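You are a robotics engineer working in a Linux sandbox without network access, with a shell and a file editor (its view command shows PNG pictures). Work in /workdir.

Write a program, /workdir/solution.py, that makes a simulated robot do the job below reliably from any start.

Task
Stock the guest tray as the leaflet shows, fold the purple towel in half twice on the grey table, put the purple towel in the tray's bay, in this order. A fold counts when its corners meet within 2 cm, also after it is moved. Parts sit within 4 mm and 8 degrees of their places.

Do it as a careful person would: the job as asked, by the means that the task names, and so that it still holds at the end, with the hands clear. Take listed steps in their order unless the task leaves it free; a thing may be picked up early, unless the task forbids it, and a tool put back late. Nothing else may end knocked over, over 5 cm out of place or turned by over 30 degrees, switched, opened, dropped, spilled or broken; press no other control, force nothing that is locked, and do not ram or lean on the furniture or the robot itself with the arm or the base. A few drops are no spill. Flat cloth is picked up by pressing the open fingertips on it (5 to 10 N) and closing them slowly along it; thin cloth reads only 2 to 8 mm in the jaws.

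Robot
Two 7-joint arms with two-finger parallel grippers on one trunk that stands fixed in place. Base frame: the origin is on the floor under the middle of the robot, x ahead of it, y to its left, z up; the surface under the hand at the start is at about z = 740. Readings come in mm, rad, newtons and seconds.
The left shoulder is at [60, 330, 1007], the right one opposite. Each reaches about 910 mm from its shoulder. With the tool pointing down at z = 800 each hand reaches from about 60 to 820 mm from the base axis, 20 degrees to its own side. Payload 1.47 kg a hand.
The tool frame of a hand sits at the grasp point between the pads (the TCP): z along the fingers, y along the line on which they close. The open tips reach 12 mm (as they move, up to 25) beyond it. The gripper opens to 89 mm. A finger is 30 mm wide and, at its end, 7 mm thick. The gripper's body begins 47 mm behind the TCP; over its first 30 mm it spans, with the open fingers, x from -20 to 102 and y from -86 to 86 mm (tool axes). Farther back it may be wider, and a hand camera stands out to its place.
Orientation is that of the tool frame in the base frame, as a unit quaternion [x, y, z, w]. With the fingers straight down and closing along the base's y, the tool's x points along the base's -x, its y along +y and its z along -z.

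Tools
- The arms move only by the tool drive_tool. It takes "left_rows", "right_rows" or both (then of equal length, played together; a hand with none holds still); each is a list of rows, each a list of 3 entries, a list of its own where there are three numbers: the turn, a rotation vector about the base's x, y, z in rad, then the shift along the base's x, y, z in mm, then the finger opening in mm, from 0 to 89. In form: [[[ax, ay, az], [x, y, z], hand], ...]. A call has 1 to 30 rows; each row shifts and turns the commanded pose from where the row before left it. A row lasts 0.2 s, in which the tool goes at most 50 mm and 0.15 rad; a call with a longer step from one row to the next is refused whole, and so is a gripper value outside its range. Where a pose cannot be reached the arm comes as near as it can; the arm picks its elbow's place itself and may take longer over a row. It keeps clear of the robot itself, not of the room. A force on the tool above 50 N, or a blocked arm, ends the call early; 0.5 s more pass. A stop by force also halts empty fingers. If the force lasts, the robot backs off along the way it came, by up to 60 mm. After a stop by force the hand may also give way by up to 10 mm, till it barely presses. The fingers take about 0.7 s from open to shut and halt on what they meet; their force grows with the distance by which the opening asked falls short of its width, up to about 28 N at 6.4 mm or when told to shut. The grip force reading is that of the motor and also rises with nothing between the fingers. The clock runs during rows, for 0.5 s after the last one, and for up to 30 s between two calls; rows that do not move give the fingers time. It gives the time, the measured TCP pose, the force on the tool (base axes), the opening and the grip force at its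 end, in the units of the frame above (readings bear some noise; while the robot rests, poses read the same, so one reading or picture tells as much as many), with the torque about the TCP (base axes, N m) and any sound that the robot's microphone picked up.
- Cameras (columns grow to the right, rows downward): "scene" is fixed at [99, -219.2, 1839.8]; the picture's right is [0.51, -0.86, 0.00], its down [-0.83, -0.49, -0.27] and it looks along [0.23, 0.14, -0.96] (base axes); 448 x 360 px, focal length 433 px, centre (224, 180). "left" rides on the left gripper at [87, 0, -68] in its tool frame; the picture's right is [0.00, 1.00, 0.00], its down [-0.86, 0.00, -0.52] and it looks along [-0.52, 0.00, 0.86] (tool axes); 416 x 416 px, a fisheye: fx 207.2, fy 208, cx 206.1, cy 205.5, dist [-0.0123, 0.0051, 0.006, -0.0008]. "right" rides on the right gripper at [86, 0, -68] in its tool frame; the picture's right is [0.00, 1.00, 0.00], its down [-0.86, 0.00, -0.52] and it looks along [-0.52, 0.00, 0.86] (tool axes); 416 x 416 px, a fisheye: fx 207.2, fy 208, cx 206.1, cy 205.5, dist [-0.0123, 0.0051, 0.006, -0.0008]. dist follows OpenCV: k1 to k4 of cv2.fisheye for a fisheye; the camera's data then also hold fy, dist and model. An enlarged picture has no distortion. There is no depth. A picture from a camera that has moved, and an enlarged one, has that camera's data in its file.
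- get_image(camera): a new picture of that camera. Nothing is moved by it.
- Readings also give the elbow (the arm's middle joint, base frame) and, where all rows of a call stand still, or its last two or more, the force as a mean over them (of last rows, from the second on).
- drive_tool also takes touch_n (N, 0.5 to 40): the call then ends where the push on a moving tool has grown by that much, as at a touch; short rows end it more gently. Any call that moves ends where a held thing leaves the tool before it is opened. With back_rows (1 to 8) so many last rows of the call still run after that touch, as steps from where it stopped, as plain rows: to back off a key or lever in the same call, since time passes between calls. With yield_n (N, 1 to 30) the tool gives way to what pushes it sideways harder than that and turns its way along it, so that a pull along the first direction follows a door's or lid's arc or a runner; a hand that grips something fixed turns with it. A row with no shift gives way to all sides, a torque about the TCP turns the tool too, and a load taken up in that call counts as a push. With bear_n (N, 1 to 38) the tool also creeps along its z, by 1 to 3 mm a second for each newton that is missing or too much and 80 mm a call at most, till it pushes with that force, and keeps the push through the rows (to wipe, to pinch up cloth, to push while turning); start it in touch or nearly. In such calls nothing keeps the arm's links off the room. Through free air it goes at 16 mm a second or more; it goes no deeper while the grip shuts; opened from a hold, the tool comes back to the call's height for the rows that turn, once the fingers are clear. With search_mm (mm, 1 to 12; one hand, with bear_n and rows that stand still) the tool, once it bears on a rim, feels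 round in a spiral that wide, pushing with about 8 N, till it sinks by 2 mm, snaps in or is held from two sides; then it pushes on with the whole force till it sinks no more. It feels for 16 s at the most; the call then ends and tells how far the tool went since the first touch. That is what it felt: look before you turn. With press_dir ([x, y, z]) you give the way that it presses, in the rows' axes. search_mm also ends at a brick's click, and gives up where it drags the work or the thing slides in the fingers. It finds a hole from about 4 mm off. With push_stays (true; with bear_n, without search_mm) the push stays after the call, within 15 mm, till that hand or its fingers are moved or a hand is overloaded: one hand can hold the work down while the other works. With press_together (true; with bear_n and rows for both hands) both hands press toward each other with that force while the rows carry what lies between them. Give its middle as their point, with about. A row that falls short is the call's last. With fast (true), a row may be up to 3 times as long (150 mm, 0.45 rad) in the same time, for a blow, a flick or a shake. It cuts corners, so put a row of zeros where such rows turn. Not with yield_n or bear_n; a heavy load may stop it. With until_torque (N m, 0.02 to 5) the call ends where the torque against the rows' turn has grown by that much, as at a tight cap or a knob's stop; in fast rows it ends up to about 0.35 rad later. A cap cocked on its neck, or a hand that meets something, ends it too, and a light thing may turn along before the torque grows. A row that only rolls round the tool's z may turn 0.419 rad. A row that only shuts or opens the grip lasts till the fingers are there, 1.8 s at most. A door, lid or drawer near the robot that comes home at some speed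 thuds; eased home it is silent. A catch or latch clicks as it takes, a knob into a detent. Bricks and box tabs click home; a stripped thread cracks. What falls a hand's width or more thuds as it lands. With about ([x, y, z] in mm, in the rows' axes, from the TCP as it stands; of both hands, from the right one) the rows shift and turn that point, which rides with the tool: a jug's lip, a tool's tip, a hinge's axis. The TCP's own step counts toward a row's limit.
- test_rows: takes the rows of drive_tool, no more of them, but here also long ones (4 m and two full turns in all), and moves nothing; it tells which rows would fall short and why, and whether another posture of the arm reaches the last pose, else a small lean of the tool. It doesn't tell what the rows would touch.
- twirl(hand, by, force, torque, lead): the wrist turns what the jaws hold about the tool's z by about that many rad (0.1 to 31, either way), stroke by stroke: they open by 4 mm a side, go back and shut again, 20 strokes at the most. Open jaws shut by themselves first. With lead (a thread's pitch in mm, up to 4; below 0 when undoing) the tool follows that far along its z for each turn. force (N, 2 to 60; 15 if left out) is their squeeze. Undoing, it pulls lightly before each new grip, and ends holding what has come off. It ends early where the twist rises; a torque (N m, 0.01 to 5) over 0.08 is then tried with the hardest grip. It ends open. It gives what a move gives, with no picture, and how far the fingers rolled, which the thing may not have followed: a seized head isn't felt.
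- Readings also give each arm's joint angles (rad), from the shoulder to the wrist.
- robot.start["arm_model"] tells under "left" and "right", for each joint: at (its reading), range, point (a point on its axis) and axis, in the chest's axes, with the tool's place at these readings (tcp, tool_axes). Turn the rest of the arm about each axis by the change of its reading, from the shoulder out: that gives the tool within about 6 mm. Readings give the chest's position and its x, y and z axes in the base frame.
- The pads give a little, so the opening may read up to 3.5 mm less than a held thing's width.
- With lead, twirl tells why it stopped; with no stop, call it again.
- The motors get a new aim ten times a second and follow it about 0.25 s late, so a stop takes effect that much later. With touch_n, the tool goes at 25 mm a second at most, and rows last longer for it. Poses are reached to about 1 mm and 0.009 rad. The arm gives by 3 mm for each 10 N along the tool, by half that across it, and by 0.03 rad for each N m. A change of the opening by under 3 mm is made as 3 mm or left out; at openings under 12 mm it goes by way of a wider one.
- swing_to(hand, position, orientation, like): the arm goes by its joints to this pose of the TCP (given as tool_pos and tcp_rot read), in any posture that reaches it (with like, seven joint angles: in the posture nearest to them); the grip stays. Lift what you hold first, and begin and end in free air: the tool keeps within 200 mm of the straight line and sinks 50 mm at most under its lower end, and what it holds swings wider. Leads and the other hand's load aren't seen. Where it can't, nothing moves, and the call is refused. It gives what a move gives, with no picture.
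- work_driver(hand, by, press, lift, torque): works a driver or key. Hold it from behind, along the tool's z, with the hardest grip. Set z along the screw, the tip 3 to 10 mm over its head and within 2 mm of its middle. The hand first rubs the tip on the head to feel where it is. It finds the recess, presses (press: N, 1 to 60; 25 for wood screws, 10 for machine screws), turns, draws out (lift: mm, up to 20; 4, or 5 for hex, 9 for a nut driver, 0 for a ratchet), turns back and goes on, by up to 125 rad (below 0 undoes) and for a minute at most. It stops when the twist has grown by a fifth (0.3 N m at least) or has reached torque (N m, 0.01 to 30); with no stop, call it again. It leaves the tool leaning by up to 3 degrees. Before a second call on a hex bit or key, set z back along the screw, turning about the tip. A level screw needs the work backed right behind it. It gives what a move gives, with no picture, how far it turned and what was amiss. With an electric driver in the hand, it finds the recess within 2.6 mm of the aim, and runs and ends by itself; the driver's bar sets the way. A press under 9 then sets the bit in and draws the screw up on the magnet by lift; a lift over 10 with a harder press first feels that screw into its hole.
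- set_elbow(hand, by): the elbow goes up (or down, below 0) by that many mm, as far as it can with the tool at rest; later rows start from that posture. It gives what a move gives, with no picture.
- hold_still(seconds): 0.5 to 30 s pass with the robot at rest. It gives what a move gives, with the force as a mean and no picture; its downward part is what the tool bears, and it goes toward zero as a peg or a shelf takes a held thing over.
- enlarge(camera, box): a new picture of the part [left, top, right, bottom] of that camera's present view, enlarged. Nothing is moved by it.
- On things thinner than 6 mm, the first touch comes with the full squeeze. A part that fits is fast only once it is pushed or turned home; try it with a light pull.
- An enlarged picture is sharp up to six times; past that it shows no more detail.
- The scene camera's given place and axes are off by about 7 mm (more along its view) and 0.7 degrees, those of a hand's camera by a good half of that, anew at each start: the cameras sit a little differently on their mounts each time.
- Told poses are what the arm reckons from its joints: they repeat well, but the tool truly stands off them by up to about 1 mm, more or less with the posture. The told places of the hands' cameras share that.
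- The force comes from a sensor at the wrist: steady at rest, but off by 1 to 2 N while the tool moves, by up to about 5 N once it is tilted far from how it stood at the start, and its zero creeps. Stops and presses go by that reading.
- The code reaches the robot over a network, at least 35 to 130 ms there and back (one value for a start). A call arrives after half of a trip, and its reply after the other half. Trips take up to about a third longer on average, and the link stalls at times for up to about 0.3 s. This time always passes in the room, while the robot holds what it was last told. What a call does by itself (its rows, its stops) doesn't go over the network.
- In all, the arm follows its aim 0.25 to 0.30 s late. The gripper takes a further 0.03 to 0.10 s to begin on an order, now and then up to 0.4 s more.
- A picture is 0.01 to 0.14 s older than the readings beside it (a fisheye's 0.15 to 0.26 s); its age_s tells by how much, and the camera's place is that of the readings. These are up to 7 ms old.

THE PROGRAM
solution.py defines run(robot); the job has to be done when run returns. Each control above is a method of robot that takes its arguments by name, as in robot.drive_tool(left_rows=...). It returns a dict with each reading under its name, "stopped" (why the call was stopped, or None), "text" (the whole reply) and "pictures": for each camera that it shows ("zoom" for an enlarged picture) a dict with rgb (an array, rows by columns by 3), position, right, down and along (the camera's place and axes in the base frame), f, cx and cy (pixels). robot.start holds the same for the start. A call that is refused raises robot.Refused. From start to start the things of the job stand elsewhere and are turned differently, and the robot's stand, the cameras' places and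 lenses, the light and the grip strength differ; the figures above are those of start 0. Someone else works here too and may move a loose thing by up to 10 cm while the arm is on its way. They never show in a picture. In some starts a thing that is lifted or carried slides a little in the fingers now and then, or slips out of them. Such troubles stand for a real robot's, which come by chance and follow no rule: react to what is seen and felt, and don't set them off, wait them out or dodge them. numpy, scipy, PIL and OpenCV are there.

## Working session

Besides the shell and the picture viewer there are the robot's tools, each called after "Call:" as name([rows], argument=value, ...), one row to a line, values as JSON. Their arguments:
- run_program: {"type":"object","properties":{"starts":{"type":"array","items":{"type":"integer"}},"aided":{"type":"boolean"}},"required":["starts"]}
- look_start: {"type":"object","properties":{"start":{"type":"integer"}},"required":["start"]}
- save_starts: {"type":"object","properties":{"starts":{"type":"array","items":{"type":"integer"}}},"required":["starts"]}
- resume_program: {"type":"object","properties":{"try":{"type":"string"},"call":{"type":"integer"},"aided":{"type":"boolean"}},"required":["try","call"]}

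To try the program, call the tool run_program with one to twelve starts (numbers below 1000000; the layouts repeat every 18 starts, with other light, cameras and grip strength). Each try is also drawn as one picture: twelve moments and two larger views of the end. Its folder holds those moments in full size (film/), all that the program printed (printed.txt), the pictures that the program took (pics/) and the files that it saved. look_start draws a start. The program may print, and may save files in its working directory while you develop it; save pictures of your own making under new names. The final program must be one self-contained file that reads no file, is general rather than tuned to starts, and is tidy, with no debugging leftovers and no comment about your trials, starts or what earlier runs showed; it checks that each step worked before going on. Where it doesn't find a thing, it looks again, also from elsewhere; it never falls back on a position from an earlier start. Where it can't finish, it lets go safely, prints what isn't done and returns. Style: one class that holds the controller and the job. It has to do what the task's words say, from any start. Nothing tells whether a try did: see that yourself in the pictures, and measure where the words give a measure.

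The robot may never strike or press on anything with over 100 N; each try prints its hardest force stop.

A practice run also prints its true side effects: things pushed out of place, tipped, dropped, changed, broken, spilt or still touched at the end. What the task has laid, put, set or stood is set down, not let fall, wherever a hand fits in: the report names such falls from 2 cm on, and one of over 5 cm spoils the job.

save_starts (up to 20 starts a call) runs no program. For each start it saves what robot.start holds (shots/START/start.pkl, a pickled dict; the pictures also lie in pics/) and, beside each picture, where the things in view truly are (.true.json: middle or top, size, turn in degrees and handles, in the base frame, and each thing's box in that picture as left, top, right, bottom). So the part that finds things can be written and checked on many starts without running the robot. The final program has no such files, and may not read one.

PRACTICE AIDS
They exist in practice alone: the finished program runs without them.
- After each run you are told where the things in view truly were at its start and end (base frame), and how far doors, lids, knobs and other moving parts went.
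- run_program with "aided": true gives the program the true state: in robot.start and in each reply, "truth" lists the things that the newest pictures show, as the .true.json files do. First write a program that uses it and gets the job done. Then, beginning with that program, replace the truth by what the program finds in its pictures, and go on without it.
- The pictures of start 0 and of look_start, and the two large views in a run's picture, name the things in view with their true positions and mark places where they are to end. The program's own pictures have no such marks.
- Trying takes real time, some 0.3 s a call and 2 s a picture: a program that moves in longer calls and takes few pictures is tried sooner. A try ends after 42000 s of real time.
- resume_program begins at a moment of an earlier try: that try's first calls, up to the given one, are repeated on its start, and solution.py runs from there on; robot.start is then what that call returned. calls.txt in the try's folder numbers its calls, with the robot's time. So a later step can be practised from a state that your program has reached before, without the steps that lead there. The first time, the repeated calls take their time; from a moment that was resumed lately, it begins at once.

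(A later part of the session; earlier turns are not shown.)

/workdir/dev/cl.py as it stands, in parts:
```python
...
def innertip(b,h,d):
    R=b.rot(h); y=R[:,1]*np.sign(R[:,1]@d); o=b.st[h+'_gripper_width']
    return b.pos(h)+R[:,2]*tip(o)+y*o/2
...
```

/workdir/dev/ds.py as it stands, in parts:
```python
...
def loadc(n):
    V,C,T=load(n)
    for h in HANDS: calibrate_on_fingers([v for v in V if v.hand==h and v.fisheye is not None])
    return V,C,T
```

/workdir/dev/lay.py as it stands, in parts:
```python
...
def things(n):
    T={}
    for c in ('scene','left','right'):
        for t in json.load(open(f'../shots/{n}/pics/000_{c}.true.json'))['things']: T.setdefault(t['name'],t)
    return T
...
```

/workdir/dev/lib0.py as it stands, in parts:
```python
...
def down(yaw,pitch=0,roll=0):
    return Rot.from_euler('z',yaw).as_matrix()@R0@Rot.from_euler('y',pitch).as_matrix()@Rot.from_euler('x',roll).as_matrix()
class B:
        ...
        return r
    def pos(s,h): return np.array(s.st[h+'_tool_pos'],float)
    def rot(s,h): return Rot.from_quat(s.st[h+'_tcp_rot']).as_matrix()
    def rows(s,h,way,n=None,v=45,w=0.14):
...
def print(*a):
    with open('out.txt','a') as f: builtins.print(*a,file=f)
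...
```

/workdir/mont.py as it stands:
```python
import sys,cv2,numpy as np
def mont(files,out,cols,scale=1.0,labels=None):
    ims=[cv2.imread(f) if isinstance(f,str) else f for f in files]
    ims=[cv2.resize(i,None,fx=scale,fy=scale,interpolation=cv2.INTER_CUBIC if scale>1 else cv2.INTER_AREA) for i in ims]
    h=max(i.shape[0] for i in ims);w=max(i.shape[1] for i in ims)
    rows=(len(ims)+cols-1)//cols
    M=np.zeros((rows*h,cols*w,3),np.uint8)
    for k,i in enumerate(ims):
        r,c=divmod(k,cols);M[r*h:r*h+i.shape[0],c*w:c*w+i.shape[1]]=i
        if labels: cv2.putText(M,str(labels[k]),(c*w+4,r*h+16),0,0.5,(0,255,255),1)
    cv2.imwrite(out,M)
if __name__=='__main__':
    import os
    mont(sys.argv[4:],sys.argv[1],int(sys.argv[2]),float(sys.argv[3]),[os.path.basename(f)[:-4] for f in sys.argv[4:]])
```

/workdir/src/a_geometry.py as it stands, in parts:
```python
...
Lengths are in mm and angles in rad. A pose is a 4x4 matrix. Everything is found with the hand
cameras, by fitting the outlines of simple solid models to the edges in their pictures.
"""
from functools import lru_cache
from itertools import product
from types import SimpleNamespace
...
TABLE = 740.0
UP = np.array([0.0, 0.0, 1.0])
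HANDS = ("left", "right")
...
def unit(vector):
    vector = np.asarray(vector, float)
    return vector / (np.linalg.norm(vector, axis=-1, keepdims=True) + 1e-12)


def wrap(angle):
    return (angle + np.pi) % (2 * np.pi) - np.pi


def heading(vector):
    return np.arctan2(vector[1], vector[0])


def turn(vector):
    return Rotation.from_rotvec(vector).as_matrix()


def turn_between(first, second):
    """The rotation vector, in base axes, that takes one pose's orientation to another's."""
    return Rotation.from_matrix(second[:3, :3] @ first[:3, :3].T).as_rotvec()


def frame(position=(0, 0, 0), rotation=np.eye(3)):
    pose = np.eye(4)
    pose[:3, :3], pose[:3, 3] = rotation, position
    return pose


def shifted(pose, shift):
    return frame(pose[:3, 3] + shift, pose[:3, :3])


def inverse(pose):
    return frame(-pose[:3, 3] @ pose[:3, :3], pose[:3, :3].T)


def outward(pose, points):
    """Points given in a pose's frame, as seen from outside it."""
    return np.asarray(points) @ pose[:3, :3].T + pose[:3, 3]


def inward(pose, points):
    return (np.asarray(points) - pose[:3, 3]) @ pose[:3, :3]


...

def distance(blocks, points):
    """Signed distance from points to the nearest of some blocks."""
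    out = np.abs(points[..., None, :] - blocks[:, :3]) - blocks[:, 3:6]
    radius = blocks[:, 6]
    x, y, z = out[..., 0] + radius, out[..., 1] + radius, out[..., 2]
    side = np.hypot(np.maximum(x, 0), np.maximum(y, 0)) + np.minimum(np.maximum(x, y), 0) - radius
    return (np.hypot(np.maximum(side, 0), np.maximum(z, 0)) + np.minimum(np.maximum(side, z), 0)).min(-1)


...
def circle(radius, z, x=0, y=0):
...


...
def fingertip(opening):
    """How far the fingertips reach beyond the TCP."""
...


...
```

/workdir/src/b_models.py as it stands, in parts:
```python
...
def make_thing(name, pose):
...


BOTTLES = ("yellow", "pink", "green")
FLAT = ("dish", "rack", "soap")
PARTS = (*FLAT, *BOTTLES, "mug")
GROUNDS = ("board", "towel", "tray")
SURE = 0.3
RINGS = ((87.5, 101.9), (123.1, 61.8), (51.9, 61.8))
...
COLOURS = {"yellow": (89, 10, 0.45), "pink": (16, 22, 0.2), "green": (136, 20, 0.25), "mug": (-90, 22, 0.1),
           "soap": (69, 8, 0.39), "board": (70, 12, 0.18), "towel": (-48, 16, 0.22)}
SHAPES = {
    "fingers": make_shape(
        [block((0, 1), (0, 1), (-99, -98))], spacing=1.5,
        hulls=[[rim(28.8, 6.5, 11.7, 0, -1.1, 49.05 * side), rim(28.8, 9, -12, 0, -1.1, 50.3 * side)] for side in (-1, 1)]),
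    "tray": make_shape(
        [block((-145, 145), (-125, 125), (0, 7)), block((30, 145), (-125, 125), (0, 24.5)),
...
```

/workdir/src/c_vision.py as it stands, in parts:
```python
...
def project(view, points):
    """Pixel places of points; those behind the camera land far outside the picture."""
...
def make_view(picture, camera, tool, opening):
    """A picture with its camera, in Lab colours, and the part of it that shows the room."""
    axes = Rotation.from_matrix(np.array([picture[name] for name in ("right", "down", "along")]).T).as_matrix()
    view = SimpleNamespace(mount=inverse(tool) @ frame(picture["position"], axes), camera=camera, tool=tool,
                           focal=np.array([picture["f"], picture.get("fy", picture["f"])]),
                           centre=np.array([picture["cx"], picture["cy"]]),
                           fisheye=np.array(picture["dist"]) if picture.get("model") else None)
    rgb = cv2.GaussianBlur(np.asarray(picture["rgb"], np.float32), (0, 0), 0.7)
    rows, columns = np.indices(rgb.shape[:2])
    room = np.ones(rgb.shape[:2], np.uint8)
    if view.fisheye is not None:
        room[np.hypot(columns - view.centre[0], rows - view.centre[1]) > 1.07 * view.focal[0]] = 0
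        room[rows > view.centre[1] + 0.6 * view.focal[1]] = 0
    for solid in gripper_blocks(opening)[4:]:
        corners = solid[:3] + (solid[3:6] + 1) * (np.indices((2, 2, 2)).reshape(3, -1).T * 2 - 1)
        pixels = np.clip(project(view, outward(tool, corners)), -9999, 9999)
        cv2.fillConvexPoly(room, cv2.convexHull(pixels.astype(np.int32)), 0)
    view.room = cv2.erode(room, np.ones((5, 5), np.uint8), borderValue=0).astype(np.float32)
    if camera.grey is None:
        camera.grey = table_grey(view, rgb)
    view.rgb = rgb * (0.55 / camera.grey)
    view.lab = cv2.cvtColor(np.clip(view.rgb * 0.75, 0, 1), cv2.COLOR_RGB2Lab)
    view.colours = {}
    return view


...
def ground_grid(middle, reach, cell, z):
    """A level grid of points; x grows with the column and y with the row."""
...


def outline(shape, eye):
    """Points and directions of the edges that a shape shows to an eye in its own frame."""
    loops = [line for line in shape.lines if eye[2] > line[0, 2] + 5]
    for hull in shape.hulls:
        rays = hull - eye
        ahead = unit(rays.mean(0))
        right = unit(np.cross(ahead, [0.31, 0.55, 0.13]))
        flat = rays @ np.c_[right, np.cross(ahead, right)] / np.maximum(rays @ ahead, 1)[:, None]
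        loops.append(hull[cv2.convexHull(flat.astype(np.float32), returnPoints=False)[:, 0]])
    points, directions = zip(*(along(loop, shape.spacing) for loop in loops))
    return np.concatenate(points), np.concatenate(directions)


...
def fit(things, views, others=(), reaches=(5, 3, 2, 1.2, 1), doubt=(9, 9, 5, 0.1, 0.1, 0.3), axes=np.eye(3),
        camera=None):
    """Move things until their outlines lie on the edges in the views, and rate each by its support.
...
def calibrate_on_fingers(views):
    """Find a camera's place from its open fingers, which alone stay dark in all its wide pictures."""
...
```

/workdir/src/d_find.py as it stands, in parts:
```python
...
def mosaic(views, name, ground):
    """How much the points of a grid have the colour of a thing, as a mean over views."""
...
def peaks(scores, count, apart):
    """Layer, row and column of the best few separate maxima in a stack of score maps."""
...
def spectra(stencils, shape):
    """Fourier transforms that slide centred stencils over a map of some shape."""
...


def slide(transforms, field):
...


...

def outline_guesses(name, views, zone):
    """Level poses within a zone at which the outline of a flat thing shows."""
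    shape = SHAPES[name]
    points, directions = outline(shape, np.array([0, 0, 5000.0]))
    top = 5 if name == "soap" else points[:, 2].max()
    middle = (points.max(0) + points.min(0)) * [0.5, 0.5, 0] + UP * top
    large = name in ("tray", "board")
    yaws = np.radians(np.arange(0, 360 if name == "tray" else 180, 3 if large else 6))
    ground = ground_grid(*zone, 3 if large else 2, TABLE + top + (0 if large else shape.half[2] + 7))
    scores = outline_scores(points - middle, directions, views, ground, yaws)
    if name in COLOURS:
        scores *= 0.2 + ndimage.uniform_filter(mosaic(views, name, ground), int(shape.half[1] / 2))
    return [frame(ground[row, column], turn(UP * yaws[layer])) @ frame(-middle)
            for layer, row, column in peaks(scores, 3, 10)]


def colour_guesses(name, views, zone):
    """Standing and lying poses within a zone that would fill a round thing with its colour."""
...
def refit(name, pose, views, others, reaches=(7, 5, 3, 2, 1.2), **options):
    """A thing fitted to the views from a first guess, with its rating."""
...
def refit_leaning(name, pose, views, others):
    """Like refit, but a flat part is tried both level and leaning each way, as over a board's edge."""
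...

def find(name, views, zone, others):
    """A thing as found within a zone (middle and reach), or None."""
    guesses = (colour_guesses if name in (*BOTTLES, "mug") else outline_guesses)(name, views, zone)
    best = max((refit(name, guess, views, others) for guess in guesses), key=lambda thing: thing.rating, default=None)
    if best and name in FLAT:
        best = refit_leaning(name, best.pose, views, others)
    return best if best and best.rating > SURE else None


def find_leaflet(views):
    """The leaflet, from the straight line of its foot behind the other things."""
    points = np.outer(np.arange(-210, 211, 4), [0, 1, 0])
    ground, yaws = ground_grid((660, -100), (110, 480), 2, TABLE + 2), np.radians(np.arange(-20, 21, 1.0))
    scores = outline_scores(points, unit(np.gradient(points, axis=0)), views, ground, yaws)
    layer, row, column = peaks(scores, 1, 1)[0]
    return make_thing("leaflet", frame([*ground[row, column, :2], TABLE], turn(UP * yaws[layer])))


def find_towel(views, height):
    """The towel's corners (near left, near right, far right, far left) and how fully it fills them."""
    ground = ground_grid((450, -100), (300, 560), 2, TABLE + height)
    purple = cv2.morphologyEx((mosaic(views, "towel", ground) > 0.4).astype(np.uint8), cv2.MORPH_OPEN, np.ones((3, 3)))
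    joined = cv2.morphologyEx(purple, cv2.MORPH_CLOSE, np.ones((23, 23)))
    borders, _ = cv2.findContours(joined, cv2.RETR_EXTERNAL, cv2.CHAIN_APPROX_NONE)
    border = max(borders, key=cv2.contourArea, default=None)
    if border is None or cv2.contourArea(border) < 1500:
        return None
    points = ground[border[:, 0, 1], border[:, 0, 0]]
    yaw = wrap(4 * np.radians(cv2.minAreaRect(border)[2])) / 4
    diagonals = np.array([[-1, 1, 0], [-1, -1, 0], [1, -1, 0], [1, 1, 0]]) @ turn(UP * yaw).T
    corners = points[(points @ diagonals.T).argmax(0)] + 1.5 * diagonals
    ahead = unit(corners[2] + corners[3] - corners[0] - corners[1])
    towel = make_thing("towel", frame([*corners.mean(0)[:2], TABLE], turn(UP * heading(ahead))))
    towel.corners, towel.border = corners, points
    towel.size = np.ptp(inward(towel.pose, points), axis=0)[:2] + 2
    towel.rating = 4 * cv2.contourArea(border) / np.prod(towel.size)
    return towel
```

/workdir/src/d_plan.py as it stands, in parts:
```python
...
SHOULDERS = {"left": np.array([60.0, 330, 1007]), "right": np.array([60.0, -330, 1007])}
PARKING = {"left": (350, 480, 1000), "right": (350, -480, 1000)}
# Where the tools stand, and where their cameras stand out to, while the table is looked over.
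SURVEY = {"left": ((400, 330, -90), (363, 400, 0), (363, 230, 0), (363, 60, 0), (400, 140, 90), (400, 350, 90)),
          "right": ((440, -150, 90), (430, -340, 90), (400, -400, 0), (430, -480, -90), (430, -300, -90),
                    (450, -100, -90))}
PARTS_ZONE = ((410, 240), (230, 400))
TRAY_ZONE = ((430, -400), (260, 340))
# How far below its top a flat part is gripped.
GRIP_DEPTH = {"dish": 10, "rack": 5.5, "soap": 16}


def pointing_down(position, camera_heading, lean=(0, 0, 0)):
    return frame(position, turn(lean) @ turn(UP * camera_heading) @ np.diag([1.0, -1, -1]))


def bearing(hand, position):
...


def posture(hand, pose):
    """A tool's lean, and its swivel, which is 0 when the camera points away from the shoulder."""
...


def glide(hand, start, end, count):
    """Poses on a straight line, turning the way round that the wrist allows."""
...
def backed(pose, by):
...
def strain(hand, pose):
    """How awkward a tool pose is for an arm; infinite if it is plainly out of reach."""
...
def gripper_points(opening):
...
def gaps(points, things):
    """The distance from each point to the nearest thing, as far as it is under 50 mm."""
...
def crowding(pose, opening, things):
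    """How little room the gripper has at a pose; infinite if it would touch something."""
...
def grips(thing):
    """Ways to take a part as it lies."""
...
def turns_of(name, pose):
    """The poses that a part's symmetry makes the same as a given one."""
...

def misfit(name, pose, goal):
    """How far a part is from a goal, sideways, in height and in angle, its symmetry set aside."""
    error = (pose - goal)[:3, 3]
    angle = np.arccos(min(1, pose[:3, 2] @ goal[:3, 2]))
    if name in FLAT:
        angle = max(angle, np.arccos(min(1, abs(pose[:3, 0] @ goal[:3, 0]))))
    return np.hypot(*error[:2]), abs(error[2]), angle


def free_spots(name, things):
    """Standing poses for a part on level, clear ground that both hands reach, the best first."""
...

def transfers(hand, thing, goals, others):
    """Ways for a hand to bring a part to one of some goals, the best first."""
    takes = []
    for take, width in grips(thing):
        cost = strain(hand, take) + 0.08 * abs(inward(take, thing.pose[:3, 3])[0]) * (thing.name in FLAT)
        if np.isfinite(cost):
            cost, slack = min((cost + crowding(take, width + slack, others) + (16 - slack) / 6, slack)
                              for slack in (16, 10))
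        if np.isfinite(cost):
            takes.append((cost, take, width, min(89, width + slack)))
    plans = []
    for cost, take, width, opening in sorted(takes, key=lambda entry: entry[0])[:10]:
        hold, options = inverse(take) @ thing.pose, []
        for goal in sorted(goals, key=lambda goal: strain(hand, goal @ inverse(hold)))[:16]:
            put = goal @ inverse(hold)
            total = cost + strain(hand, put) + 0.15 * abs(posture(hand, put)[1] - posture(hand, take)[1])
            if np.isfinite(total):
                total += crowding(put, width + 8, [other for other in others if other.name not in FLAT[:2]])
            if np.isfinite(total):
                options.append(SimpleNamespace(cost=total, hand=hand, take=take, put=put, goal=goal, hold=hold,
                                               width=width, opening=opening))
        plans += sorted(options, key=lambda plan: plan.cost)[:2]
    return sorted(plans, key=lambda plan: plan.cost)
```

View /workdir/v/a.png

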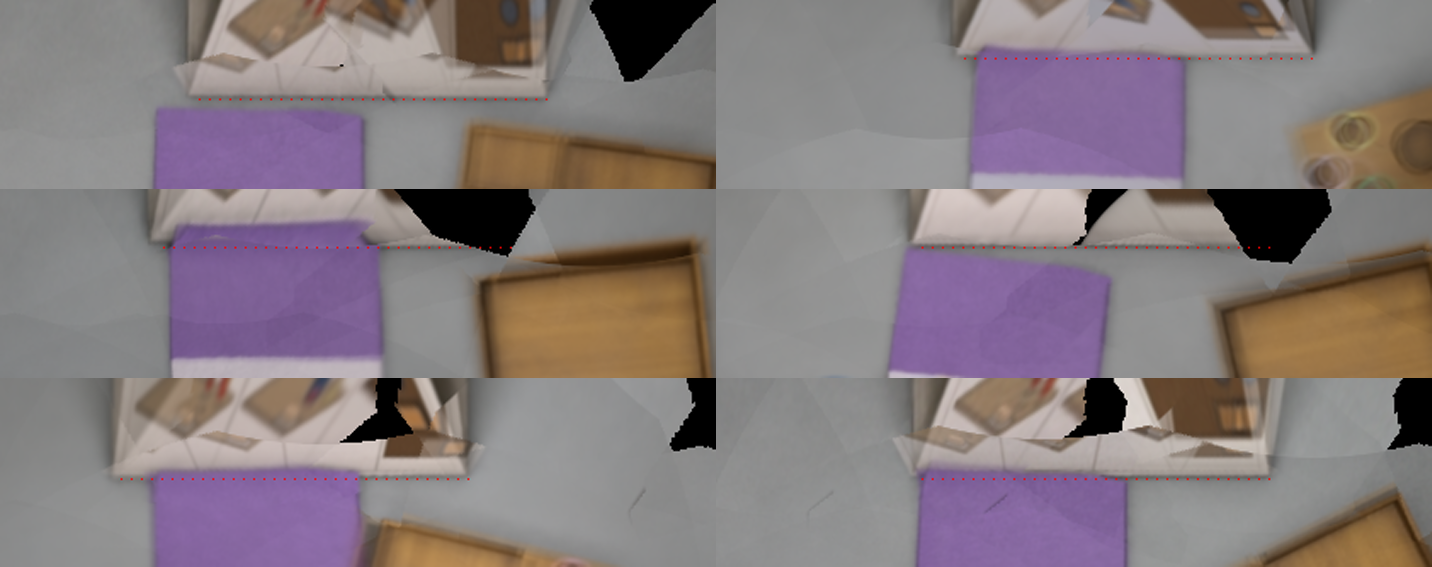

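```bash
cd /workdir; python3 - <<'E'
import re
p='src/d_find.py'; s=open(p).read()
i=s.index('def find_leaflet'); j=s.index('def find_towel')
s=s[:i]+'''def find_leaflet(views):
    """The leaflet, from where its cream paper begins behind the other things."""
    ground, yaws = ground_grid((660, -100), (140, 520), 4, TABLE + 2), np.radians(np.arange(-20, 21, 2.0))
    paper = np.clip(mosaic(views, "leaflet", ground) - mosaic(views, "board", ground), 0, 1)
    x, y, _ = np.moveaxis(np.array([ground_grid((0, 0), 272, 4, 0) @ turn(UP * yaw) for yaw in yaws]), -1, 0)
    stencils = 2.0 * ((x > 2) & (x < 40) & (np.abs(y) < 210)) - ((np.abs(x) < 40) & (np.abs(y) < 250))
    layer, row, column = peaks(slide(spectra(stencils, paper.shape), paper), 1, 1)[0]
    return make_thing("leaflet", frame([*ground[row, column, :2], TABLE], turn(UP * yaws[layer])))


'''+s[j:]
open(p,'w').write(s)
p='src/b_models.py'; s=open(p).read()
s=s.replace('''"towel": (-48, 16, 0.22)}''','''"towel": (-48, 16, 0.22), "leaflet": (55, 45, 0.04)}''')
open(p,'w').write(s)
p='src/c_vision.py'; s=open(p).read()
s=s.replace('''    loops = [line for line in shape.lines if eye[2] > line[0, 2] + 5]
''','''    loops = [line for line in shape.lines if eye[2] > line[0, 2] + 5 or not shape.hulls]
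''')
open(p,'w').write(s)
E
cat > dev/t3.py <<'E'
exec(open('/workdir/dev/ds.py').read())
for n in map(int,sys.argv[1:]):
    V,C,T=loadc(n); A=[v for v in V if v.fisheye is not None]; l=find_leaflet(A)
    s='%2d leaf %s %.0f'%(n,(l.pose[:2,3]-T['guest tray leaflet']['centre'][:2]+[96.5,0]).round(),np.degrees(heading(l.pose[:3,0])))
    c=np.array(T['purple towel']['own_corners']); W=[v for v in V if v.tag=='towel']
    for W in ([v for v in V if v.tag=='towel'],A):
        t=find_towel(W,6); s+=' | %s'%t.size.round()+' '.join('%d,%d'%tuple(e[:2].round()) for e in t.corners-c)
    print(s,c[:,2]-740,np.linalg.norm(c-np.roll(c,1,0),axis=1).round())
E
(OMP_NUM_THREADS=1 python3 dev/t3.py 0 1 2 3 4 5 6 7 8 > dev/o1.txt &  OMP_NUM_THREADS=1 python3 dev/t3.py 9 10 11 12 13 14 15 16 17 > dev/o2.txt; wait); cat dev/o1.txt dev/o2.txt
```

```text
 0 leaf [0. 0.] 0 | [356. 253.]-3,4 2,1 -1,-2 1,-2 | [357. 255.]-3,4 2,-1 -1,-2 -1,0 [14.  3.  3.  4.] [347. 246. 344. 241.]
 1 leaf [ 4. -2.] 0 | [352. 252.]3,0 -1,1 -1,-4 4,-2 | [355. 258.]1,2 -1,7 -1,-6 4,-2 [ 3.  3.  3. 16.] [344. 248. 343. 241.]
 2 leaf [0. 3.] -2 | [353. 253.]2,-2 2,-2 4,2 2,4 | [356. 256.]4,-2 2,-4 4,4 0,4 [3. 3. 3. 4.] [349. 248. 343. 241.]
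 3 leaf [2. 0.] -2 | [352. 254.]-3,2 2,-2 4,2 -1,4 | [354. 257.]-3,0 4,-4 4,2 -1,4 [11.  3. 12. 10.] [345. 247. 341. 241.]
 4 leaf [2. 0.] 0 | [360. 258.]-5,6 -2,1 2,-1 4,0 | [357. 255.]-7,2 -2,-3 2,-1 2,0 [13.  3.  3.  4.] [336. 246. 339. 239.]
 5 leaf [16. 50.] -6 | [350. 251.]-4,-1 0,1 -2,1 -8,9 | [368. 260.]-2,0 2,0 22,20 14,0 [ 3.  3. 16. 19.] [341. 247. 339. 241.]
 6 leaf [0. 0.] 0 | [353. 252.]3,3 -1,3 -1,0 1,-1 | [355. 255.]3,1 -1,3 -1,-4 1,-3 [3. 3. 3. 4.] [348. 248. 344. 241.]
 7 leaf [2. 2.] 0 | [356. 255.]1,4 2,-1 5,-2 3,0 | [359. 255.]-3,0 -2,-1 3,-2 3,0 [11.  2.  3.  4.] [344. 247. 344. 242.]
 8 leaf [12.  6.] -6 | [329. 251.]1,3 -3,4 -24,-1 -30,1 | [362. 255.]0,0 2,0 10,2 14,-2 [ 3.  3. 14. 20.] [342. 248. 340. 241.]
 9 leaf [-4. 32.] -2 | [357. 253.]-4,5 0,2 2,-2 1,-2 | [356. 254.]-4,3 0,2 -2,-2 -1,0 [13.  3.  3.  4.] [342. 247. 342. 241.]
10 leaf [ 2. -3.] -2 | [352. 252.]4,2 1,2 1,-4 7,2 | [358. 255.]4,4 1,2 3,-2 7,0 [ 3.  3.  9. 16.] [345. 247. 341. 242.]
11 leaf [10.  0.] -4 | [350. 252.]0,0 1,0 6,-4 5,6 | [361. 256.]0,0 3,-2 14,4 5,4 [ 3.  3. 20. 20.] [342. 247. 337. 241.]
12 leaf [-2.  0.] -2 | [351. 252.]2,-4 4,-2 4,-2 2,2 | [355. 257.]0,-4 3,-5 0,-1 1,2 [3. 3. 3. 9.] [346. 248. 342. 240.]
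13 leaf [6. 0.] -2 | [351. 254.]-2,0 -2,1 3,1 3,9 | [366. 261.]0,0 2,0 20,18 6,-2 [ 3.  3. 17. 20.] [342. 248. 338. 241.]
14 leaf [2. 8.] -2 | [353. 252.]4,-4 1,1 3,-3 4,2 | [353. 259.]6,0 1,1 1,-3 10,-2 [ 3.  3.  3. 13.] [346. 248. 343. 241.]
15 leaf [6. 0.] -2 | [354. 255.]0,1 -6,1 6,2 4,10 | [355. 267.]0,-1 -4,-17 6,-12 4,6 [ 3. 16. 13. 13.] [345. 246. 327. 241.]
16 leaf [2. 0.] -2 | [353. 252.]5,0 1,1 2,-2 7,4 | [358. 255.]5,-2 1,1 2,-2 5,4 [ 3.  3.  3. 18.] [344. 248. 342. 242.]
17 leaf [0. 0.] -2 | [348. 251.]0,-4 5,-1 2,1 0,4 | [355. 255.]0,-4 3,-3 -2,-3 4,2 [3. 3. 4. 8.] [347. 248. 342. 240.]
```

```bash
cd /workdir; python3 - <<'E'
p='src/d_find.py'; s=open(p).read()
s=s.replace('''    paper = np.clip(mosaic(views, "leaflet", ground) - mosaic(views, "board", ground), 0, 1)
''','''    cream, wood, purple = (mosaic(views, name, ground) for name in ("leaflet", "board", "towel"))
    paper = np.clip(cream - wood, 0, 1) + 0.4 * purple
''')
i=s.index('def find_towel')
s=s[:i]+'''def find_towel(views, height):
    """The towel with its size and corners (near left, near right, far right, far left), or None."""
    ground = ground_grid((450, -100), (300, 600), 2, TABLE + height)
    purple = cv2.morphologyEx((mosaic(views, "towel", ground) > 0.5).astype(np.uint8), cv2.MORPH_OPEN, np.ones((3, 3)))
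    joined = cv2.morphologyEx(purple, cv2.MORPH_CLOSE, np.ones((23, 23)))
    borders, _ = cv2.findContours(joined, cv2.RETR_EXTERNAL, cv2.CHAIN_APPROX_NONE)
    border = max(borders, key=cv2.contourArea, default=None)
    if border is None or cv2.contourArea(border) < 1500:
        return None
    points = ground[border[:, 0, 1], border[:, 0, 0]]
    axes = frame(rotation=turn(UP * wrap(4 * np.radians(cv2.minAreaRect(border)[2])) / 4))
    local, corners = inward(axes, points), []
    for diagonal in np.array([[-1, 1, 0], [-1, -1, 0], [1, -1, 0], [1, 1, 0]]):
        corner = local[(local @ diagonal).argmax()].copy()
        inside = (corner - local) * diagonal
        for axis in (0, 1):
            edge = (inside[:, axis] < 12) & (np.abs(inside[:, 1 - axis] - 32) < 20)
            corner[axis] = local[edge, axis].mean() if edge.any() else corner[axis]
        corners.append(corner - 1.5 * diagonal)
    corners = outward(axes, corners)
    ahead = corners[2] + corners[3] - corners[0] - corners[1]
    towel = make_thing("towel", frame([*corners.mean(0)[:2], TABLE], turn(UP * heading(ahead))))
    towel.corners, towel.border = corners, points
    towel.size = np.ptp(inward(towel.pose, points), axis=0)[:2] - 4
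    towel.rating = 4 * cv2.contourArea(border) / np.prod(towel.size + 4)
    return towel
'''
# keep guesses off the tray unless asked
s=s.replace('''def outline_guesses(name, views, zone):
    """Level poses within a zone at which the outline of a flat thing shows."""''','''def outline_guesses(name, views, zone, skip):
    """Level poses within a zone, and not on the things to skip, at which a flat thing's outline shows."""''')
s=s.replace('''    return [frame(ground[row, column], turn(UP * yaws[layer])) @ frame(-middle)
''','''    for thing in skip:
        scores *= (np.abs(inward(thing.pose, ground)[..., :2]) > thing.shape.half[:2] + 10).any(2)
    return [frame(ground[row, column], turn(UP * yaws[layer])) @ frame(-middle)
''')
s=s.replace('''def find(name, views, zone, others):
    """A thing as found within a zone (middle and reach), or None."""
    guesses = (colour_guesses if name in (*BOTTLES, "mug") else outline_guesses)(name, views, zone)
''','''def find(name, views, zone, others, skip=()):
    """A thing as found within a zone (middle and reach), or None."""
    guesses = colour_guesses(name, views, zone) if name in ROUND else outline_guesses(name, views, zone, skip)
''')
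s=s.replace('''def find_leaflet(views):''','''def find_seats(tray, views):
    """Where the leaflet puts each part, in the tray's frame; a bottle goes into the ring of its colour."""
    def agreement(rings):
        return sum(mosaic(views, name, outward(tray.pose, circle(18, 25, *ring))[None]).mean()
                   for name, ring in zip(BOTTLES, rings))
    rings = max(permutations(RINGS), key=agreement)
    places = {**SEATS, **{name: (*ring, 48) for name, ring in zip(BOTTLES, rings)}}
    return {name: frame(place) for name, place in places.items()}


def find_leaflet(views):''')
open(p,'w').write(s)
p='src/b_models.py'; s=open(p).read()
s=s.replace('''PARTS = (*FLAT, *BOTTLES, "mug")
''','''ROUND = (*BOTTLES, "mug")
PARTS = (*FLAT, *ROUND)
''')
s=s.replace('''SLATS = ''','''SEATS = {"dish": (87.5, -85.7, 28), "rack": (87.5, -85.7, 26.5), "soap": (87.5, -85.7, 44), "mug": (87.5, -5.4, 48)}
SLATS = ''')
open(p,'w').write(s)
p='src/a_geometry.py'; s=open(p).read()
s=s.replace('from itertools import product','from itertools import permutations, product')
open(p,'w').write(s)

p='src/d_plan.py'; s=open(p).read()
s=s.replace('''PARKING = {"left": (350, 480, 1000), "right": (350, -480, 1000)}''','''PARKING = {"left": (340, 540, 1000), "right": (340, -540, 1000)}''')
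s=s.replace('''GRIP_DEPTH = {"dish": 10, "rack": 5.5, "soap": 16}
''','''GRIP_DEPTH = {"dish": 10, "rack": 5.5, "soap": 16}
# The height above the table that the fingertips keep over the rim round a flat part's seat.
TIP_FLOOR = {"dish": 26, "rack": 38.5, "soap": 38.5}
# The height above which nothing stands but the leaflet.
CLEAR = TABLE + 108
''')
i=s.index('def transfers')
s=s[:i]+'''def placings(plan, goals, others):
    """Ways to set down at one of some goals what a hand holds as planned, the best first."""
    options, others = [], [other for other in others if other.name not in ("dish", "rack") or plan.name not in FLAT]
    for goal in sorted(goals, key=lambda goal: strain(plan.hand, goal @ inverse(plan.hold)))[:16]:
        put = goal @ inverse(plan.hold)
        cost = strain(plan.hand, put) + 0.15 * abs(posture(plan.hand, put)[1] - posture(plan.hand, plan.take)[1])
        if np.isfinite(cost):
            cost += crowding(shifted(put, UP * 3), plan.width + 8, others)
        if np.isfinite(cost):
            options.append(SimpleNamespace(**{**vars(plan), "cost": plan.cost + cost, "goal": goal, "put": put}))
    return sorted(options, key=lambda option: option.cost)


def takings(hand, thing, others):
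    """Ways for a hand to take a part, the best first."""
    options, grounds = [], [other for other in others if other.name in GROUNDS]
    for take, width in grips(thing):
        cost = strain(hand, take) + 0.08 * abs(inward(take, thing.pose[:3, 3])[0]) * (thing.name in FLAT)
        if np.isfinite(cost):
            cost, slack = min((cost + crowding(take, width + slack, others) + (16 - slack) / 6, slack)
                              for slack in (16, 10))
        if np.isfinite(cost) and np.isfinite(crowding(shifted(take, UP), width, grounds)):
            options.append(SimpleNamespace(name=thing.name, hand=hand, cost=cost, take=take, width=width,
                                           opening=width + slack, hold=inverse(take) @ thing.pose))
    return sorted(options, key=lambda option: option.cost)


def raised(pose, plan=None):
    """A tool pose, lifted if need be until the gripper and what it holds pass over everything."""
    points = gripper_points(50)
    if plan:
        points = np.r_[points, outward(plan.hold, box_corners(SHAPES[plan.name].half))]
    return shifted(pose, UP * max(0, CLEAR - outward(pose, points)[:, 2].min()))


def route(hand, start, end, plan=None):
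    """Poses that lead up, across and down from one pose to another."""
    across = glide(hand, raised(start, plan), raised(end, plan), 5)
    return [raised(pose, plan) for pose in (start, *across)] + [end]
'''
s=s.replace('''def misfit(name, pose, goal):''','''def nearest_turn(name, goal, pose):
    """Of the poses that a part's symmetry makes the same as a goal, the one nearest to a pose."""
    if name in FLAT:
        return min(turns_of(name, goal), key=lambda each: np.linalg.norm(turn_between(pose, each)))
    axis = np.cross(pose[:3, 2], goal[:3, 2])
    tilt = unit(axis) * np.arctan2(np.linalg.norm(axis), pose[:3, 2] @ goal[:3, 2])
    return frame(goal[:3, 3], turn(tilt) @ pose[:3, :3])


def misfit(name, pose, goal):''')
s=s.replace('''    angle = np.arccos(min(1, pose[:3, 2] @ goal[:3, 2]))
    if name in FLAT:
        angle = max(angle, np.arccos(min(1, abs(pose[:3, 0] @ goal[:3, 0]))))
    return np.hypot(*error[:2]), abs(error[2]), angle
''','''    angle = np.linalg.norm(turn_between(pose, nearest_turn(name, goal, pose)))
    return np.array([np.hypot(*error[:2]), abs(error[2]), angle])
''')
open(p,'w').write(s)
p='src/a_geometry.py'; s=open(p).read()
s=s.replace('''def distance(blocks, points):''','''def box_corners(half):
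    return np.array(list(product((-1, 1), repeat=3))) * half


def distance(blocks, points):''')
open(p,'w').write(s)
p='src/c_vision.py'; s=open(p).read()
s=s.replace('''        corners = solid[:3] + (solid[3:6] + 1) * (np.indices((2, 2, 2)).reshape(3, -1).T * 2 - 1)
''','''        corners = solid[:3] + box_corners(solid[3:6] + 1)
''')
open(p,'w').write(s)
E
cat > src/f_job.py <<'E'


# --------------------------------------------------------------------------------------------- job

class GuestTrayJob:
    """Controls the robot and does the job. A step that goes wrong raises RuntimeError."""

    def __init__(self, robot):
        self.robot = robot
        self.reading = dict(robot.start)
        self.openings = dict.fromkeys(HANDS, 89.0)
        self.cameras = {hand: SimpleNamespace(correction=np.eye(4), grey=None, lens=None) for hand in HANDS}
        self.things = {}
        self.seats = {}
        self.seated = set()
        self.load = None
        self.troubles = (RuntimeError, robot.Refused)

    def work(self):
        steps = [("look over the table", self.prepare), ("stock the tray", self.stock_tray),
                 ("fold the towel", self.fold_towel), ("put the towel in the bay", self.stow_towel)]
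        try:
            while steps:
                steps[0][1]()
                steps.pop(0)
        except self.troubles as trouble:
            print(f"Not done: {', '.join(name for name, _ in steps)} ({trouble}).")
        for hand in HANDS:
            try:
                self.let_go(hand)
                self.park(hand)
            except self.troubles as trouble:
                print(f"The {hand} hand is not parked ({trouble}).")

    # ------------------------------------------------------------------------------------- moving

    def pose(self, hand):
        return frame(self.reading[hand + "_tool_pos"], Rotation.from_quat(self.reading[hand + "_tcp_rot"]).as_matrix())

    def width(self, hand):
        return self.reading[hand + "_gripper_width"]

    def is_at(self, hand, pose, slack=4):
        now = self.pose(hand)
        return np.linalg.norm((now - pose)[:3, 3]) < slack and np.linalg.norm(turn_between(now, pose)) < slack / 80

    def rows(self, paths, opening=None, step=45, swing=0.14):
        """Rows that lead the tools together through their lists of poses."""
        rows, last = {hand: [] for hand in paths}, {hand: self.pose(hand) for hand in paths}
        for index, poses in enumerate(zip(*paths.values())):
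            moves = [(turn_between(last[hand], pose), (pose - last[hand])[:3, 3]) for hand, pose in zip(paths, poses)]
            count = 1 + int((np.linalg.norm(moves, axis=2) / [swing, step]).max())
            for hand, pose, move in zip(paths, poses, moves):
                grip = self.openings[hand] if opening is None else opening[index] if np.ndim(opening) else opening
                rows[hand] += [[*(np.array(move) / count).tolist(), float(grip)]] * count
                last[hand] = pose
        return rows

    def drive(self, paths, opening=None, step=45, **options):
        """Play paths; tells whether a touch that was asked for ended them."""
        rows = self.rows(paths, opening, step)
        for first in range(0, len(next(iter(rows.values()))), 30):
            chunks = {hand: each[first:first + 30] for hand, each in rows.items()}
            self.reading = self.robot.drive_tool(**{hand + "_rows": each for hand, each in chunks.items()}, **options)
            self.openings.update({hand: each[-1][2] for hand, each in chunks.items()})
            if self.reading["stopped"]:
                if "touch_n" in options and "as much as was asked" in self.reading["stopped"]:
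                    return True
                raise RuntimeError(self.reading["stopped"])
        return False

    def set_grip(self, hand, opening):
        self.drive({hand: [self.pose(hand)] * 2}, opening)

    def swing(self, hand, pose):
        """Go to a pose in free air by the joints, into the arm's handiest posture."""
        like = [0.5, -0.2, -0.2, 2.1, 0.0, 1.2, -float(posture(hand, pose)[1])]
        self.reading = self.robot.swing_to(hand=hand, position=pose[:3, 3].tolist(), like=like,
                                           orientation=Rotation.from_matrix(pose[:3, :3]).as_quat().tolist())

    def travel(self, hand, end, opening=None):
        """Go to a pose, passing over everything unless it is close by."""
        start, load = self.pose(hand), self.load if self.load and self.load.hand == hand else None
        path = [end] if self.is_at(hand, end, 25) else route(hand, start, end, load)
        self.drive({hand: path[:-1] + [shifted(end, UP * 6), end, end]}, opening)
        if not self.is_at(hand, end):
            self.drive({hand: [raised(self.pose(hand), load)]})
            self.swing(hand, shifted(raised(end, load), UP * 50))
            self.drive({hand: [end, end]})
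        if not self.is_at(hand, end):
            raise RuntimeError(f"the {hand} arm falls short")

    def park(self, hand):
        if np.linalg.norm(self.pose(hand)[:3, 3] - PARKING[hand]) > 30:
            self.travel(hand, pointing_down(PARKING[hand], 0), 89)

    def use(self, hand):
        """Get the other hand out of this one's way."""
        self.park(HANDS[hand == "left"])

    def let_go(self, hand):
        """Set down what a hand still holds, open it and lift it clear."""
        if self.openings[hand] < self.width(hand) - 2:
            pose = self.pose(hand)
            self.drive({hand: [shifted(pose, UP * min(0, TABLE + 27 - pose[2, 3]))]}, step=3, touch_n=3)
            self.set_grip(hand, min(89, self.width(hand) + 12))
        self.load = None if self.load and self.load.hand == hand else self.load
        self.drive({hand: [raised(self.pose(hand))]}, step=25)

    def can_do(self, plan, poses):
        """Whether the arm reaches some poses, one after the other, and keeps off the leaflet."""
        path, last = [], self.pose(plan.hand)
        for pose in poses:
            path, last = path + route(plan.hand, last, pose, plan), pose
        points = np.concatenate([outward(pose, gripper_points(50)) for pose in path])
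        rows = self.rows({plan.hand: path}, step=999, swing=9)[plan.hand]
        return (gaps(points, [self.things["leaflet"]]).min() > 3
                and "every row is in reach" in self.robot.test_rows(**{plan.hand + "_rows": rows})["text"])

    # ------------------------------------------------------------------------------------ looking

    def look(self, hand, thing=None, margin=15):
        """A wide view from a hand, or one enlarged round a thing."""
        camera, tool = self.cameras[hand], self.pose(hand)
        if thing is None:
            reply = self.robot.get_image(camera=hand)
        else:
            pixels = project(SimpleNamespace(**{**vars(camera.lens), "tool": tool}),
                             outward(thing.pose, box_corners(thing.shape.half + [margin, margin, 0])))
            half = np.clip(np.ptp(pixels, axis=0).max() / 2, 36, 150)
            middle = np.clip((pixels.min(0) + pixels.max(0)) / 2, half, len(camera.lens.room) - half)
            reply = self.robot.enlarge(camera=hand, box=[int(edge) for edge in (*(middle - half), *(middle + half))])
        view = make_view(next(iter(reply["pictures"].values())), camera, tool, self.width(hand))
        camera.lens = camera.lens or view
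        return view

    def others(self, name):
        return [thing for thing in self.things.values() if thing.name != name]

    def note(self, thing):
        """Take note of where a thing is; what sits in the tray goes with it."""
        if thing.name == "tray" and self.seated:
            move = thing.pose @ inverse(self.things["tray"].pose)
            for name in self.seated:
                self.things[name].pose = move @ self.things[name].pose
        self.things[thing.name] = thing

    def survey(self):
        """Wide views of the whole table, by hand."""
        views = {hand: [] for hand in HANDS}
        for stations in zip(*SURVEY.values()):
            ends = [pointing_down((x, y, 935), np.radians(angle)) for x, y, angle in stations]
            self.drive({hand: glide(hand, self.pose(hand), end, 3) + [end] for hand, end in zip(HANDS, ends)}, 89)
            for hand in HANDS:
                views[hand].append(self.look(hand))
        return views

    def look_around(self, hand, place):
        """Wide views of a place from three sides."""
        offset = place[:2] - SHOULDERS[hand][:2]
        spot = np.r_[SHOULDERS[hand][:2] + unit(offset) * np.clip(np.linalg.norm(offset), 300, 620), 950]
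        spot[0], views = min(spot[0], 500), []
        for swivel in np.array([1.4, 0, -1.4]) * (1 if posture(hand, self.pose(hand))[1] > 0 else -1):
            pose = pointing_down(spot, bearing(hand, spot) + swivel)
            self.travel(hand, pose, None if self.load else 89)
            views.append(self.look(hand))
        return views

    def search(self, name, hand):
        """Find a thing again: round where it was, and failing that all over the table."""
        place, others = self.things[name].pose[:3, 3], self.others(name)
        skip = [] if name == "tray" else [self.things["tray"]]
        self.use(hand)
        views = self.look_around(hand, place)
        thing = find(name, views, (place[:2], 170), others, skip)
        if not thing and not self.load:
            views = sum(self.survey().values(), [])
            thing = find(name, views, TABLE_ZONE, others, skip) or find(name, views, TABLE_ZONE, others)
        if not thing:
            raise RuntimeError(f"the {name} is not to be seen")
        self.note(thing)

    def prepare(self):
        """Bring the arms into a handy posture, true the cameras and find everything."""
        self.swing("right", pointing_down((400, -380, 1000), 0))
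        self.swing("left", pointing_down((400, 330, 1000), -np.pi / 2))
        views = self.survey()
        for hand in HANDS:
            calibrate_on_fingers(views[hand])
        everywhere = views["left"] + views["right"]
        self.things["leaflet"] = find_leaflet(everywhere)
        for name in ("tray", *ROUND, "soap", "dish", "rack", "board"):
            hand, zone = ("right", TRAY_ZONE) if name == "tray" else ("left", PARTS_ZONE)
            others = self.others(name)
            skip = [thing for thing in others if thing.name == "tray"]
            thing = find(name, views[hand], zone, others, skip) or find(name, everywhere, TABLE_ZONE, others, skip)
            self.things[name] = thing or make_thing(name, frame([*zone[0], TABLE]))
            if not thing:
                self.search(name, hand)
        for hand, names in (("right", ["tray"]), ("left", [*ROUND, "soap", "rack"])):
            fit([self.things[name] for name in names], views[hand], list(self.things.values()), (2, 1.5, 1),
                (9, 9, 1, 0.002, 0.002, 0.3) if hand == "right" else (9, 9, 5, 0.1, 0.1, 0.3), camera=self.cameras[hand])
        self.seats = find_seats(self.things["tray"], views["right"])
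        towel = find_towel(everywhere, 6)
        if towel:
            self.things["towel"] = towel

    # ----------------------------------------------------------------------------------- stocking

    def stock_tray(self):
        for name in PARTS:
            self.stock(name)

    def stock(self, name):
        """Bring a part into its seat, by way of a free spot where the right hand can't do it at once."""
        last = None
        for _ in range(9):
            plan = None
            try:
                plan = self.plan(name)
                if self.pick(plan):
                    if not (plan.direct and self.put(self.seat)):
                        self.put(None)
                    if self.check(plan.hand, name):
                        return
            except self.troubles as trouble:
                last, hand = trouble, plan.hand if plan else "left"
                self.let_go(hand)
                self.search(name, hand)
        raise RuntimeError(f"the {name} is not in its place: {last}")

    def seat(self, name):
        return self.things["tray"].pose @ self.seats[name]

    def spots(self, name):
        return [pose @ frame(rotation=turn(UP * yaw)) for pose in free_spots(name, self.others(name))[:1]
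                for yaw in np.radians(np.arange(0, 360, 20))]

    def plan(self, name):
        """The best way to take a part and to set it down in its seat or at a free spot."""
        thing, others, spots, plans = self.things[name], self.others(name), self.spots(name), []
        for hand in HANDS:
            for taking in takings(hand, thing, others)[:10]:
                for goals, direct in ((spots, False), (turns_of(name, self.seat(name)), True))[:1 + (hand == "right")]:
                    for plan in placings(taking, goals, others)[:2]:
                        plan.direct, plan.cost = direct, plan.cost + (0 if direct else 5)
                        plans.append(plan)
        for plan in sorted(plans, key=lambda plan: plan.cost)[:25]:
            self.use(plan.hand)
            if self.can_do(plan, [plan.take, plan.put]):
                return plan
        raise RuntimeError(f"no way to take the {name}")

    def pick(self, plan):
        """Take a part after a close look; tells whether it still lay as the plan supposed."""
        hand, name = plan.hand, plan.name
        self.travel(hand, shifted(backed(plan.take, 20), UP * 40), plan.opening)
        before = self.things[name]
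        thing = refit_leaning(name, before.pose, [self.look(hand, before)], self.others(name))
        if thing.rating < SURE:
            raise RuntimeError(f"the {name} is gone")
        self.note(thing)
        take = nearest_turn(name, thing.pose, before.pose) @ inverse(plan.hold)
        if (misfit(name, thing.pose, before.pose) > (6, 6, 0.14)).any():
            return False
        self.drive({hand: [shifted(backed(take, 20), UP * 20)]})
        if self.drive({hand: [backed(take, 20), take]}, step=4, touch_n=5) and not self.is_at(hand, take):
            raise RuntimeError(f"the fingers met something at the {name}")
        self.set_grip(hand, plan.width - 10)
        if abs(self.width(hand) - plan.width + 1) > 4:
            raise RuntimeError(f"the {name} is not between the fingers")
        self.load, self.seated = plan, self.seated - {name}
        self.drive({hand: [shifted(self.pose(hand), UP * 25)]}, step=12)
        return True

    def measure_load(self, with_tray):
        """See how the held part sits in the fingers and, from the same place, where the tray is."""
        load, tool = self.load, self.pose(self.load.hand)
        guess = make_thing(load.name, tool @ load.hold)
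        views = [self.look(load.hand, guess, 25)]
        thing = refit(load.name, guess.pose, views, self.others(load.name), (10, 7, 5, 3, 2, 1.2, 1),
                      doubt=(6, 0.6, 6, 0.02, 0.25, 0.02), axes=tool[:3, :3])
        if thing.rating < SURE:
            raise RuntimeError(f"the {load.name} does not show in the hand")
        self.note(thing)
        load.hold = inverse(tool) @ thing.pose
        if with_tray:
            self.measure_tray(load.hand, views)

    def measure_tray(self, hand, views):
        tray = refit("tray", self.things["tray"].pose, views + [self.look(hand)], self.others("tray"))
        if tray.rating > SURE:
            self.note(tray)
        else:
            self.search("tray", hand)

    def put(self, seat):
        """Lower the held part into its seat, or without one at a free spot; tells whether it went down."""
        load, name, hand = self.load, self.load.name, self.load.hand
        entry = 18 if seat and name in ("rack", *ROUND) else 6
        for _ in range(6):
            goals = turns_of(name, seat(name)) if seat else self.spots(name)
            load.take = self.pose(hand)
            plan = next((plan for plan in placings(load, goals, self.others(name))[:8]
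                         if self.can_do(plan, [plan.put])), None)
            if not plan:
                break
            self.travel(hand, shifted(plan.put, UP * (entry + 14)))
            self.measure_load(bool(seat))
            goal = nearest_turn(name, seat(name) if seat else plan.goal, self.things[name].pose)
            if (misfit(name, self.things[name].pose, goal) < (5, 99, 0.12)).all() and self.lower(goal, entry, bool(seat)):
                return True
        if not seat:
            raise RuntimeError(f"no room to set the {name} down")
        return False

    def lower(self, goal, entry, seated):
        """Line the held part up over a goal, lower it until it touches and let go if it is down."""
        load, hand = self.load, self.load.hand
        put = goal @ inverse(load.hold)
        tips = outward(put, UP * fingertip(load.width))[2]
        drop = max(0, TABLE + TIP_FLOOR.get(load.name, 0) * seated - tips)
        above = shifted(put, UP * (entry + 5))
        for _ in range(3):
            if not self.is_at(hand, above, 0.6):
                self.drive({hand: [above, above]}, step=10)
        self.drive({hand: [shifted(put, UP * (drop or -2 - 4 * (not seated)))]}, step=1.5, touch_n=3.5)
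        if self.pose(hand)[2, 3] - put[2, 3] > drop + (3 if seated else 7):
            self.drive({hand: [above]}, step=10)
            return False
        self.set_grip(hand, load.width + 8)
        self.load, self.things[load.name].pose = None, goal
        self.drive({hand: [backed(self.pose(hand), 20), shifted(backed(self.pose(hand), 20), UP * 40)]}, step=15)
        return True

    def check(self, hand, name):
        """Look at a part that was set down; tells whether it sits in its seat."""
        self.set_grip(hand, 89)
        views = [self.look(hand, self.things[name], 25)]
        thing = refit(name, self.things[name].pose, views, self.others(name))
        if thing.rating < SURE:
            raise RuntimeError(f"the {name} is not where it was set down")
        self.note(thing)
        if (misfit(name, thing.pose, self.seat(name)) < (3, 3.5, 0.11)).all():
            self.seated.add(name)
        return name in self.seated

    # -------------------------------------------------------------------------------------- towel

    def fold_towel(self):
        pass

    def stow_towel(self):
        pass


def run(robot):
    GuestTrayJob(robot).work()
E
sed -i 's/^TRAY_ZONE = .*/&\nTABLE_ZONE = ((430, -20), (260, 660))/' src/d_plan.py
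cat > dev/t4.py <<'E'
exec(open('/workdir/dev/ds.py').read())
exec(open('/workdir/src/f_job.py').read())
for n in map(int,sys.argv[1:]):
    W={k:make_thing(k,p) for k,p in pickle.load(open('/workdir/dev/world%d.pkl'%n,'rb')).items()}
    import json
    T={}
    for c in ('scene','left','right'):
        for t in json.load(open(f'/workdir/shots/{n}/pics/000_{c}.true.json'))['things']: T.setdefault(t['name'],t)
    if 'guest tray leaflet' in T: c=T['guest tray leaflet']['centre']; W['leaflet'].pose=frame([c[0]-96,c[1],740])
    J=GuestTrayJob(SimpleNamespace(start={},Refused=KeyError)); J.things=W; J.use=lambda h:0; J.can_do=lambda *a:True
    J.seats={k:frame(v) for k,v in {**SEATS,'pink':(*RINGS[0],48),'yellow':(*RINGS[1],48),'green':(*RINGS[2],48)}.items()}
    s='%2d'%n; t0=time.time()
    for k in PARTS:
        s+=' | '+k
        for i in range(3):
            try: p=J.plan(k)
            except RuntimeError: s+=' NONE'; break
            W[k].pose=p.goal; s+=' %s%.1f'%(p.hand[0],p.cost)+('' if p.direct else '@%d,%d,%d'%(*p.goal[:2,3],p.goal[2,3]-740-W[k].shape.half[2]))
            if p.direct: break
        W[k].pose=J.seat(k)
    print(s,'t%.0f'%(time.time()-t0),flush=True)
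E
(OMP_NUM_THREADS=1 python3 dev/t4.py 0 1 2 3 4 5 6 7 8 > dev/o1.txt &  OMP_NUM_THREADS=1 python3 dev/t4.py 9 10 11 12 13 14 15 16 > dev/o2.txt; wait); cat dev/o1.txt dev/o2.txt
```

```text
 0 | dish l5.0@390,30,6 r0.5 | rack l5.0@375,45,6 r0.4 | soap r2.0 | yellow r0.1 | pink r1.7 | green r0.0 | mug r0.4 t11
 1 | dish l5.0@405,-45,6 r0.2 | rack l5.7@420,-30,6 r0.1 | soap r0.3 | yellow l10.1@345,225,9 r0.0 | pink r0.2 | green r0.1 | mug r0.1 t8
 2 | dish l5.3@390,-30,6 r0.1 | rack r2.4 | soap r0.5 | yellow r0.0 | pink r0.0 | green r0.0 | mug r0.1 t8
 3 | dish l5.1@390,60,6 r0.3 | rack l5.3@405,-120,0 r0.3 | soap l6.8@390,-120,0 r0.2 | yellow r0.7 | pink r0.1 | green l5.1@330,210,9 r0.0 | mug r2.8 t12
 4 | dish l5.1@345,15,6 r0.4 | rack l5.7@345,30,6 r0.2 | soap r1.3 | yellow r0.1 | pink l13.7@345,180,9 r0.0 | green r0.0 | mug r0.7 t12
 5 | dish l5.8@480,15,6 r0.1 | rack r0.3 | soap r2.8 | yellow r5.5 | pink NONE | green r2.8 | mug l5.1@375,210,9 r0.0 t9
 6 | dish NONE | rack r1.9 | soap r0.0 | yellow r5.4 | pink r0.4 | green r0.0 | mug r0.1 t9
 7 | dish l5.1@480,-45,6 r0.2 | rack l5.0@330,-30,6 r0.3 | soap l5.0@330,-30,6 r0.0 | yellow NONE | pink r0.0 | green r3.2 | mug r1.4 t10
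 8 | dish l5.1@390,45,6 r0.2 | rack l5.3@390,60,6 r0.2 | soap r3.1 | yellow r0.1 | pink r1.1 | green l10.4@345,195,9 r0.0 | mug r2.6 t10
 9 | dish NONE | rack l5.4@480,-75,6 r0.1 | soap r0.9 | yellow r0.1 | pink l9.9@345,180,9 r0.0 | green NONE | mug r0.6 t9
10 | dish l5.8@420,15,6 r0.4 | rack NONE | soap r4.0 | yellow r0.0 | pink r3.9 | green r0.1 | mug r0.1 t7
11 | dish l5.2@390,15,6 r0.3 | rack NONE | soap r0.7 | yellow l5.0@390,45,6 r0.0 | pink r0.1 | green r4.8 | mug r0.2 t7
12 | dish l5.1@405,0,6 r0.1 | rack l5.4@420,15,6 r0.1 | soap r2.8 | yellow l10.3@465,105,0 r0.0 | pink r0.1 | green r0.0 | mug r0.0 t11
13 | dish l5.0@390,60,6 r0.2 | rack l5.2@390,60,6 r0.0 | soap l8.0@390,60,6 r0.0 | yellow r0.0 | pink r0.7 | green l10.0@330,-105,0 r0.0 | mug r2.7 t11
14 | dish l5.5@390,0,6 r0.5 | rack NONE | soap r1.5 | yellow l10.8@480,120,0 r0.0 | pink r0.1 | green r0.1 | mug r0.1 t11
15 | dish l5.0@390,30,6 r0.3 | rack l5.0@405,45,6 r0.2 | soap l5.1@390,45,6 r0.0 | yellow r5.0 | pink r0.0 | green r2.7 | mug r2.8 t11
16 | dish l5.0@345,0,6 r0.1 | rack l5.0@375,0,6 r0.1 | soap r0.9 | yellow r0.0 | pink r0.1 | green r0.0 | mug l5.1@390,165,9 r0.0 t12
```

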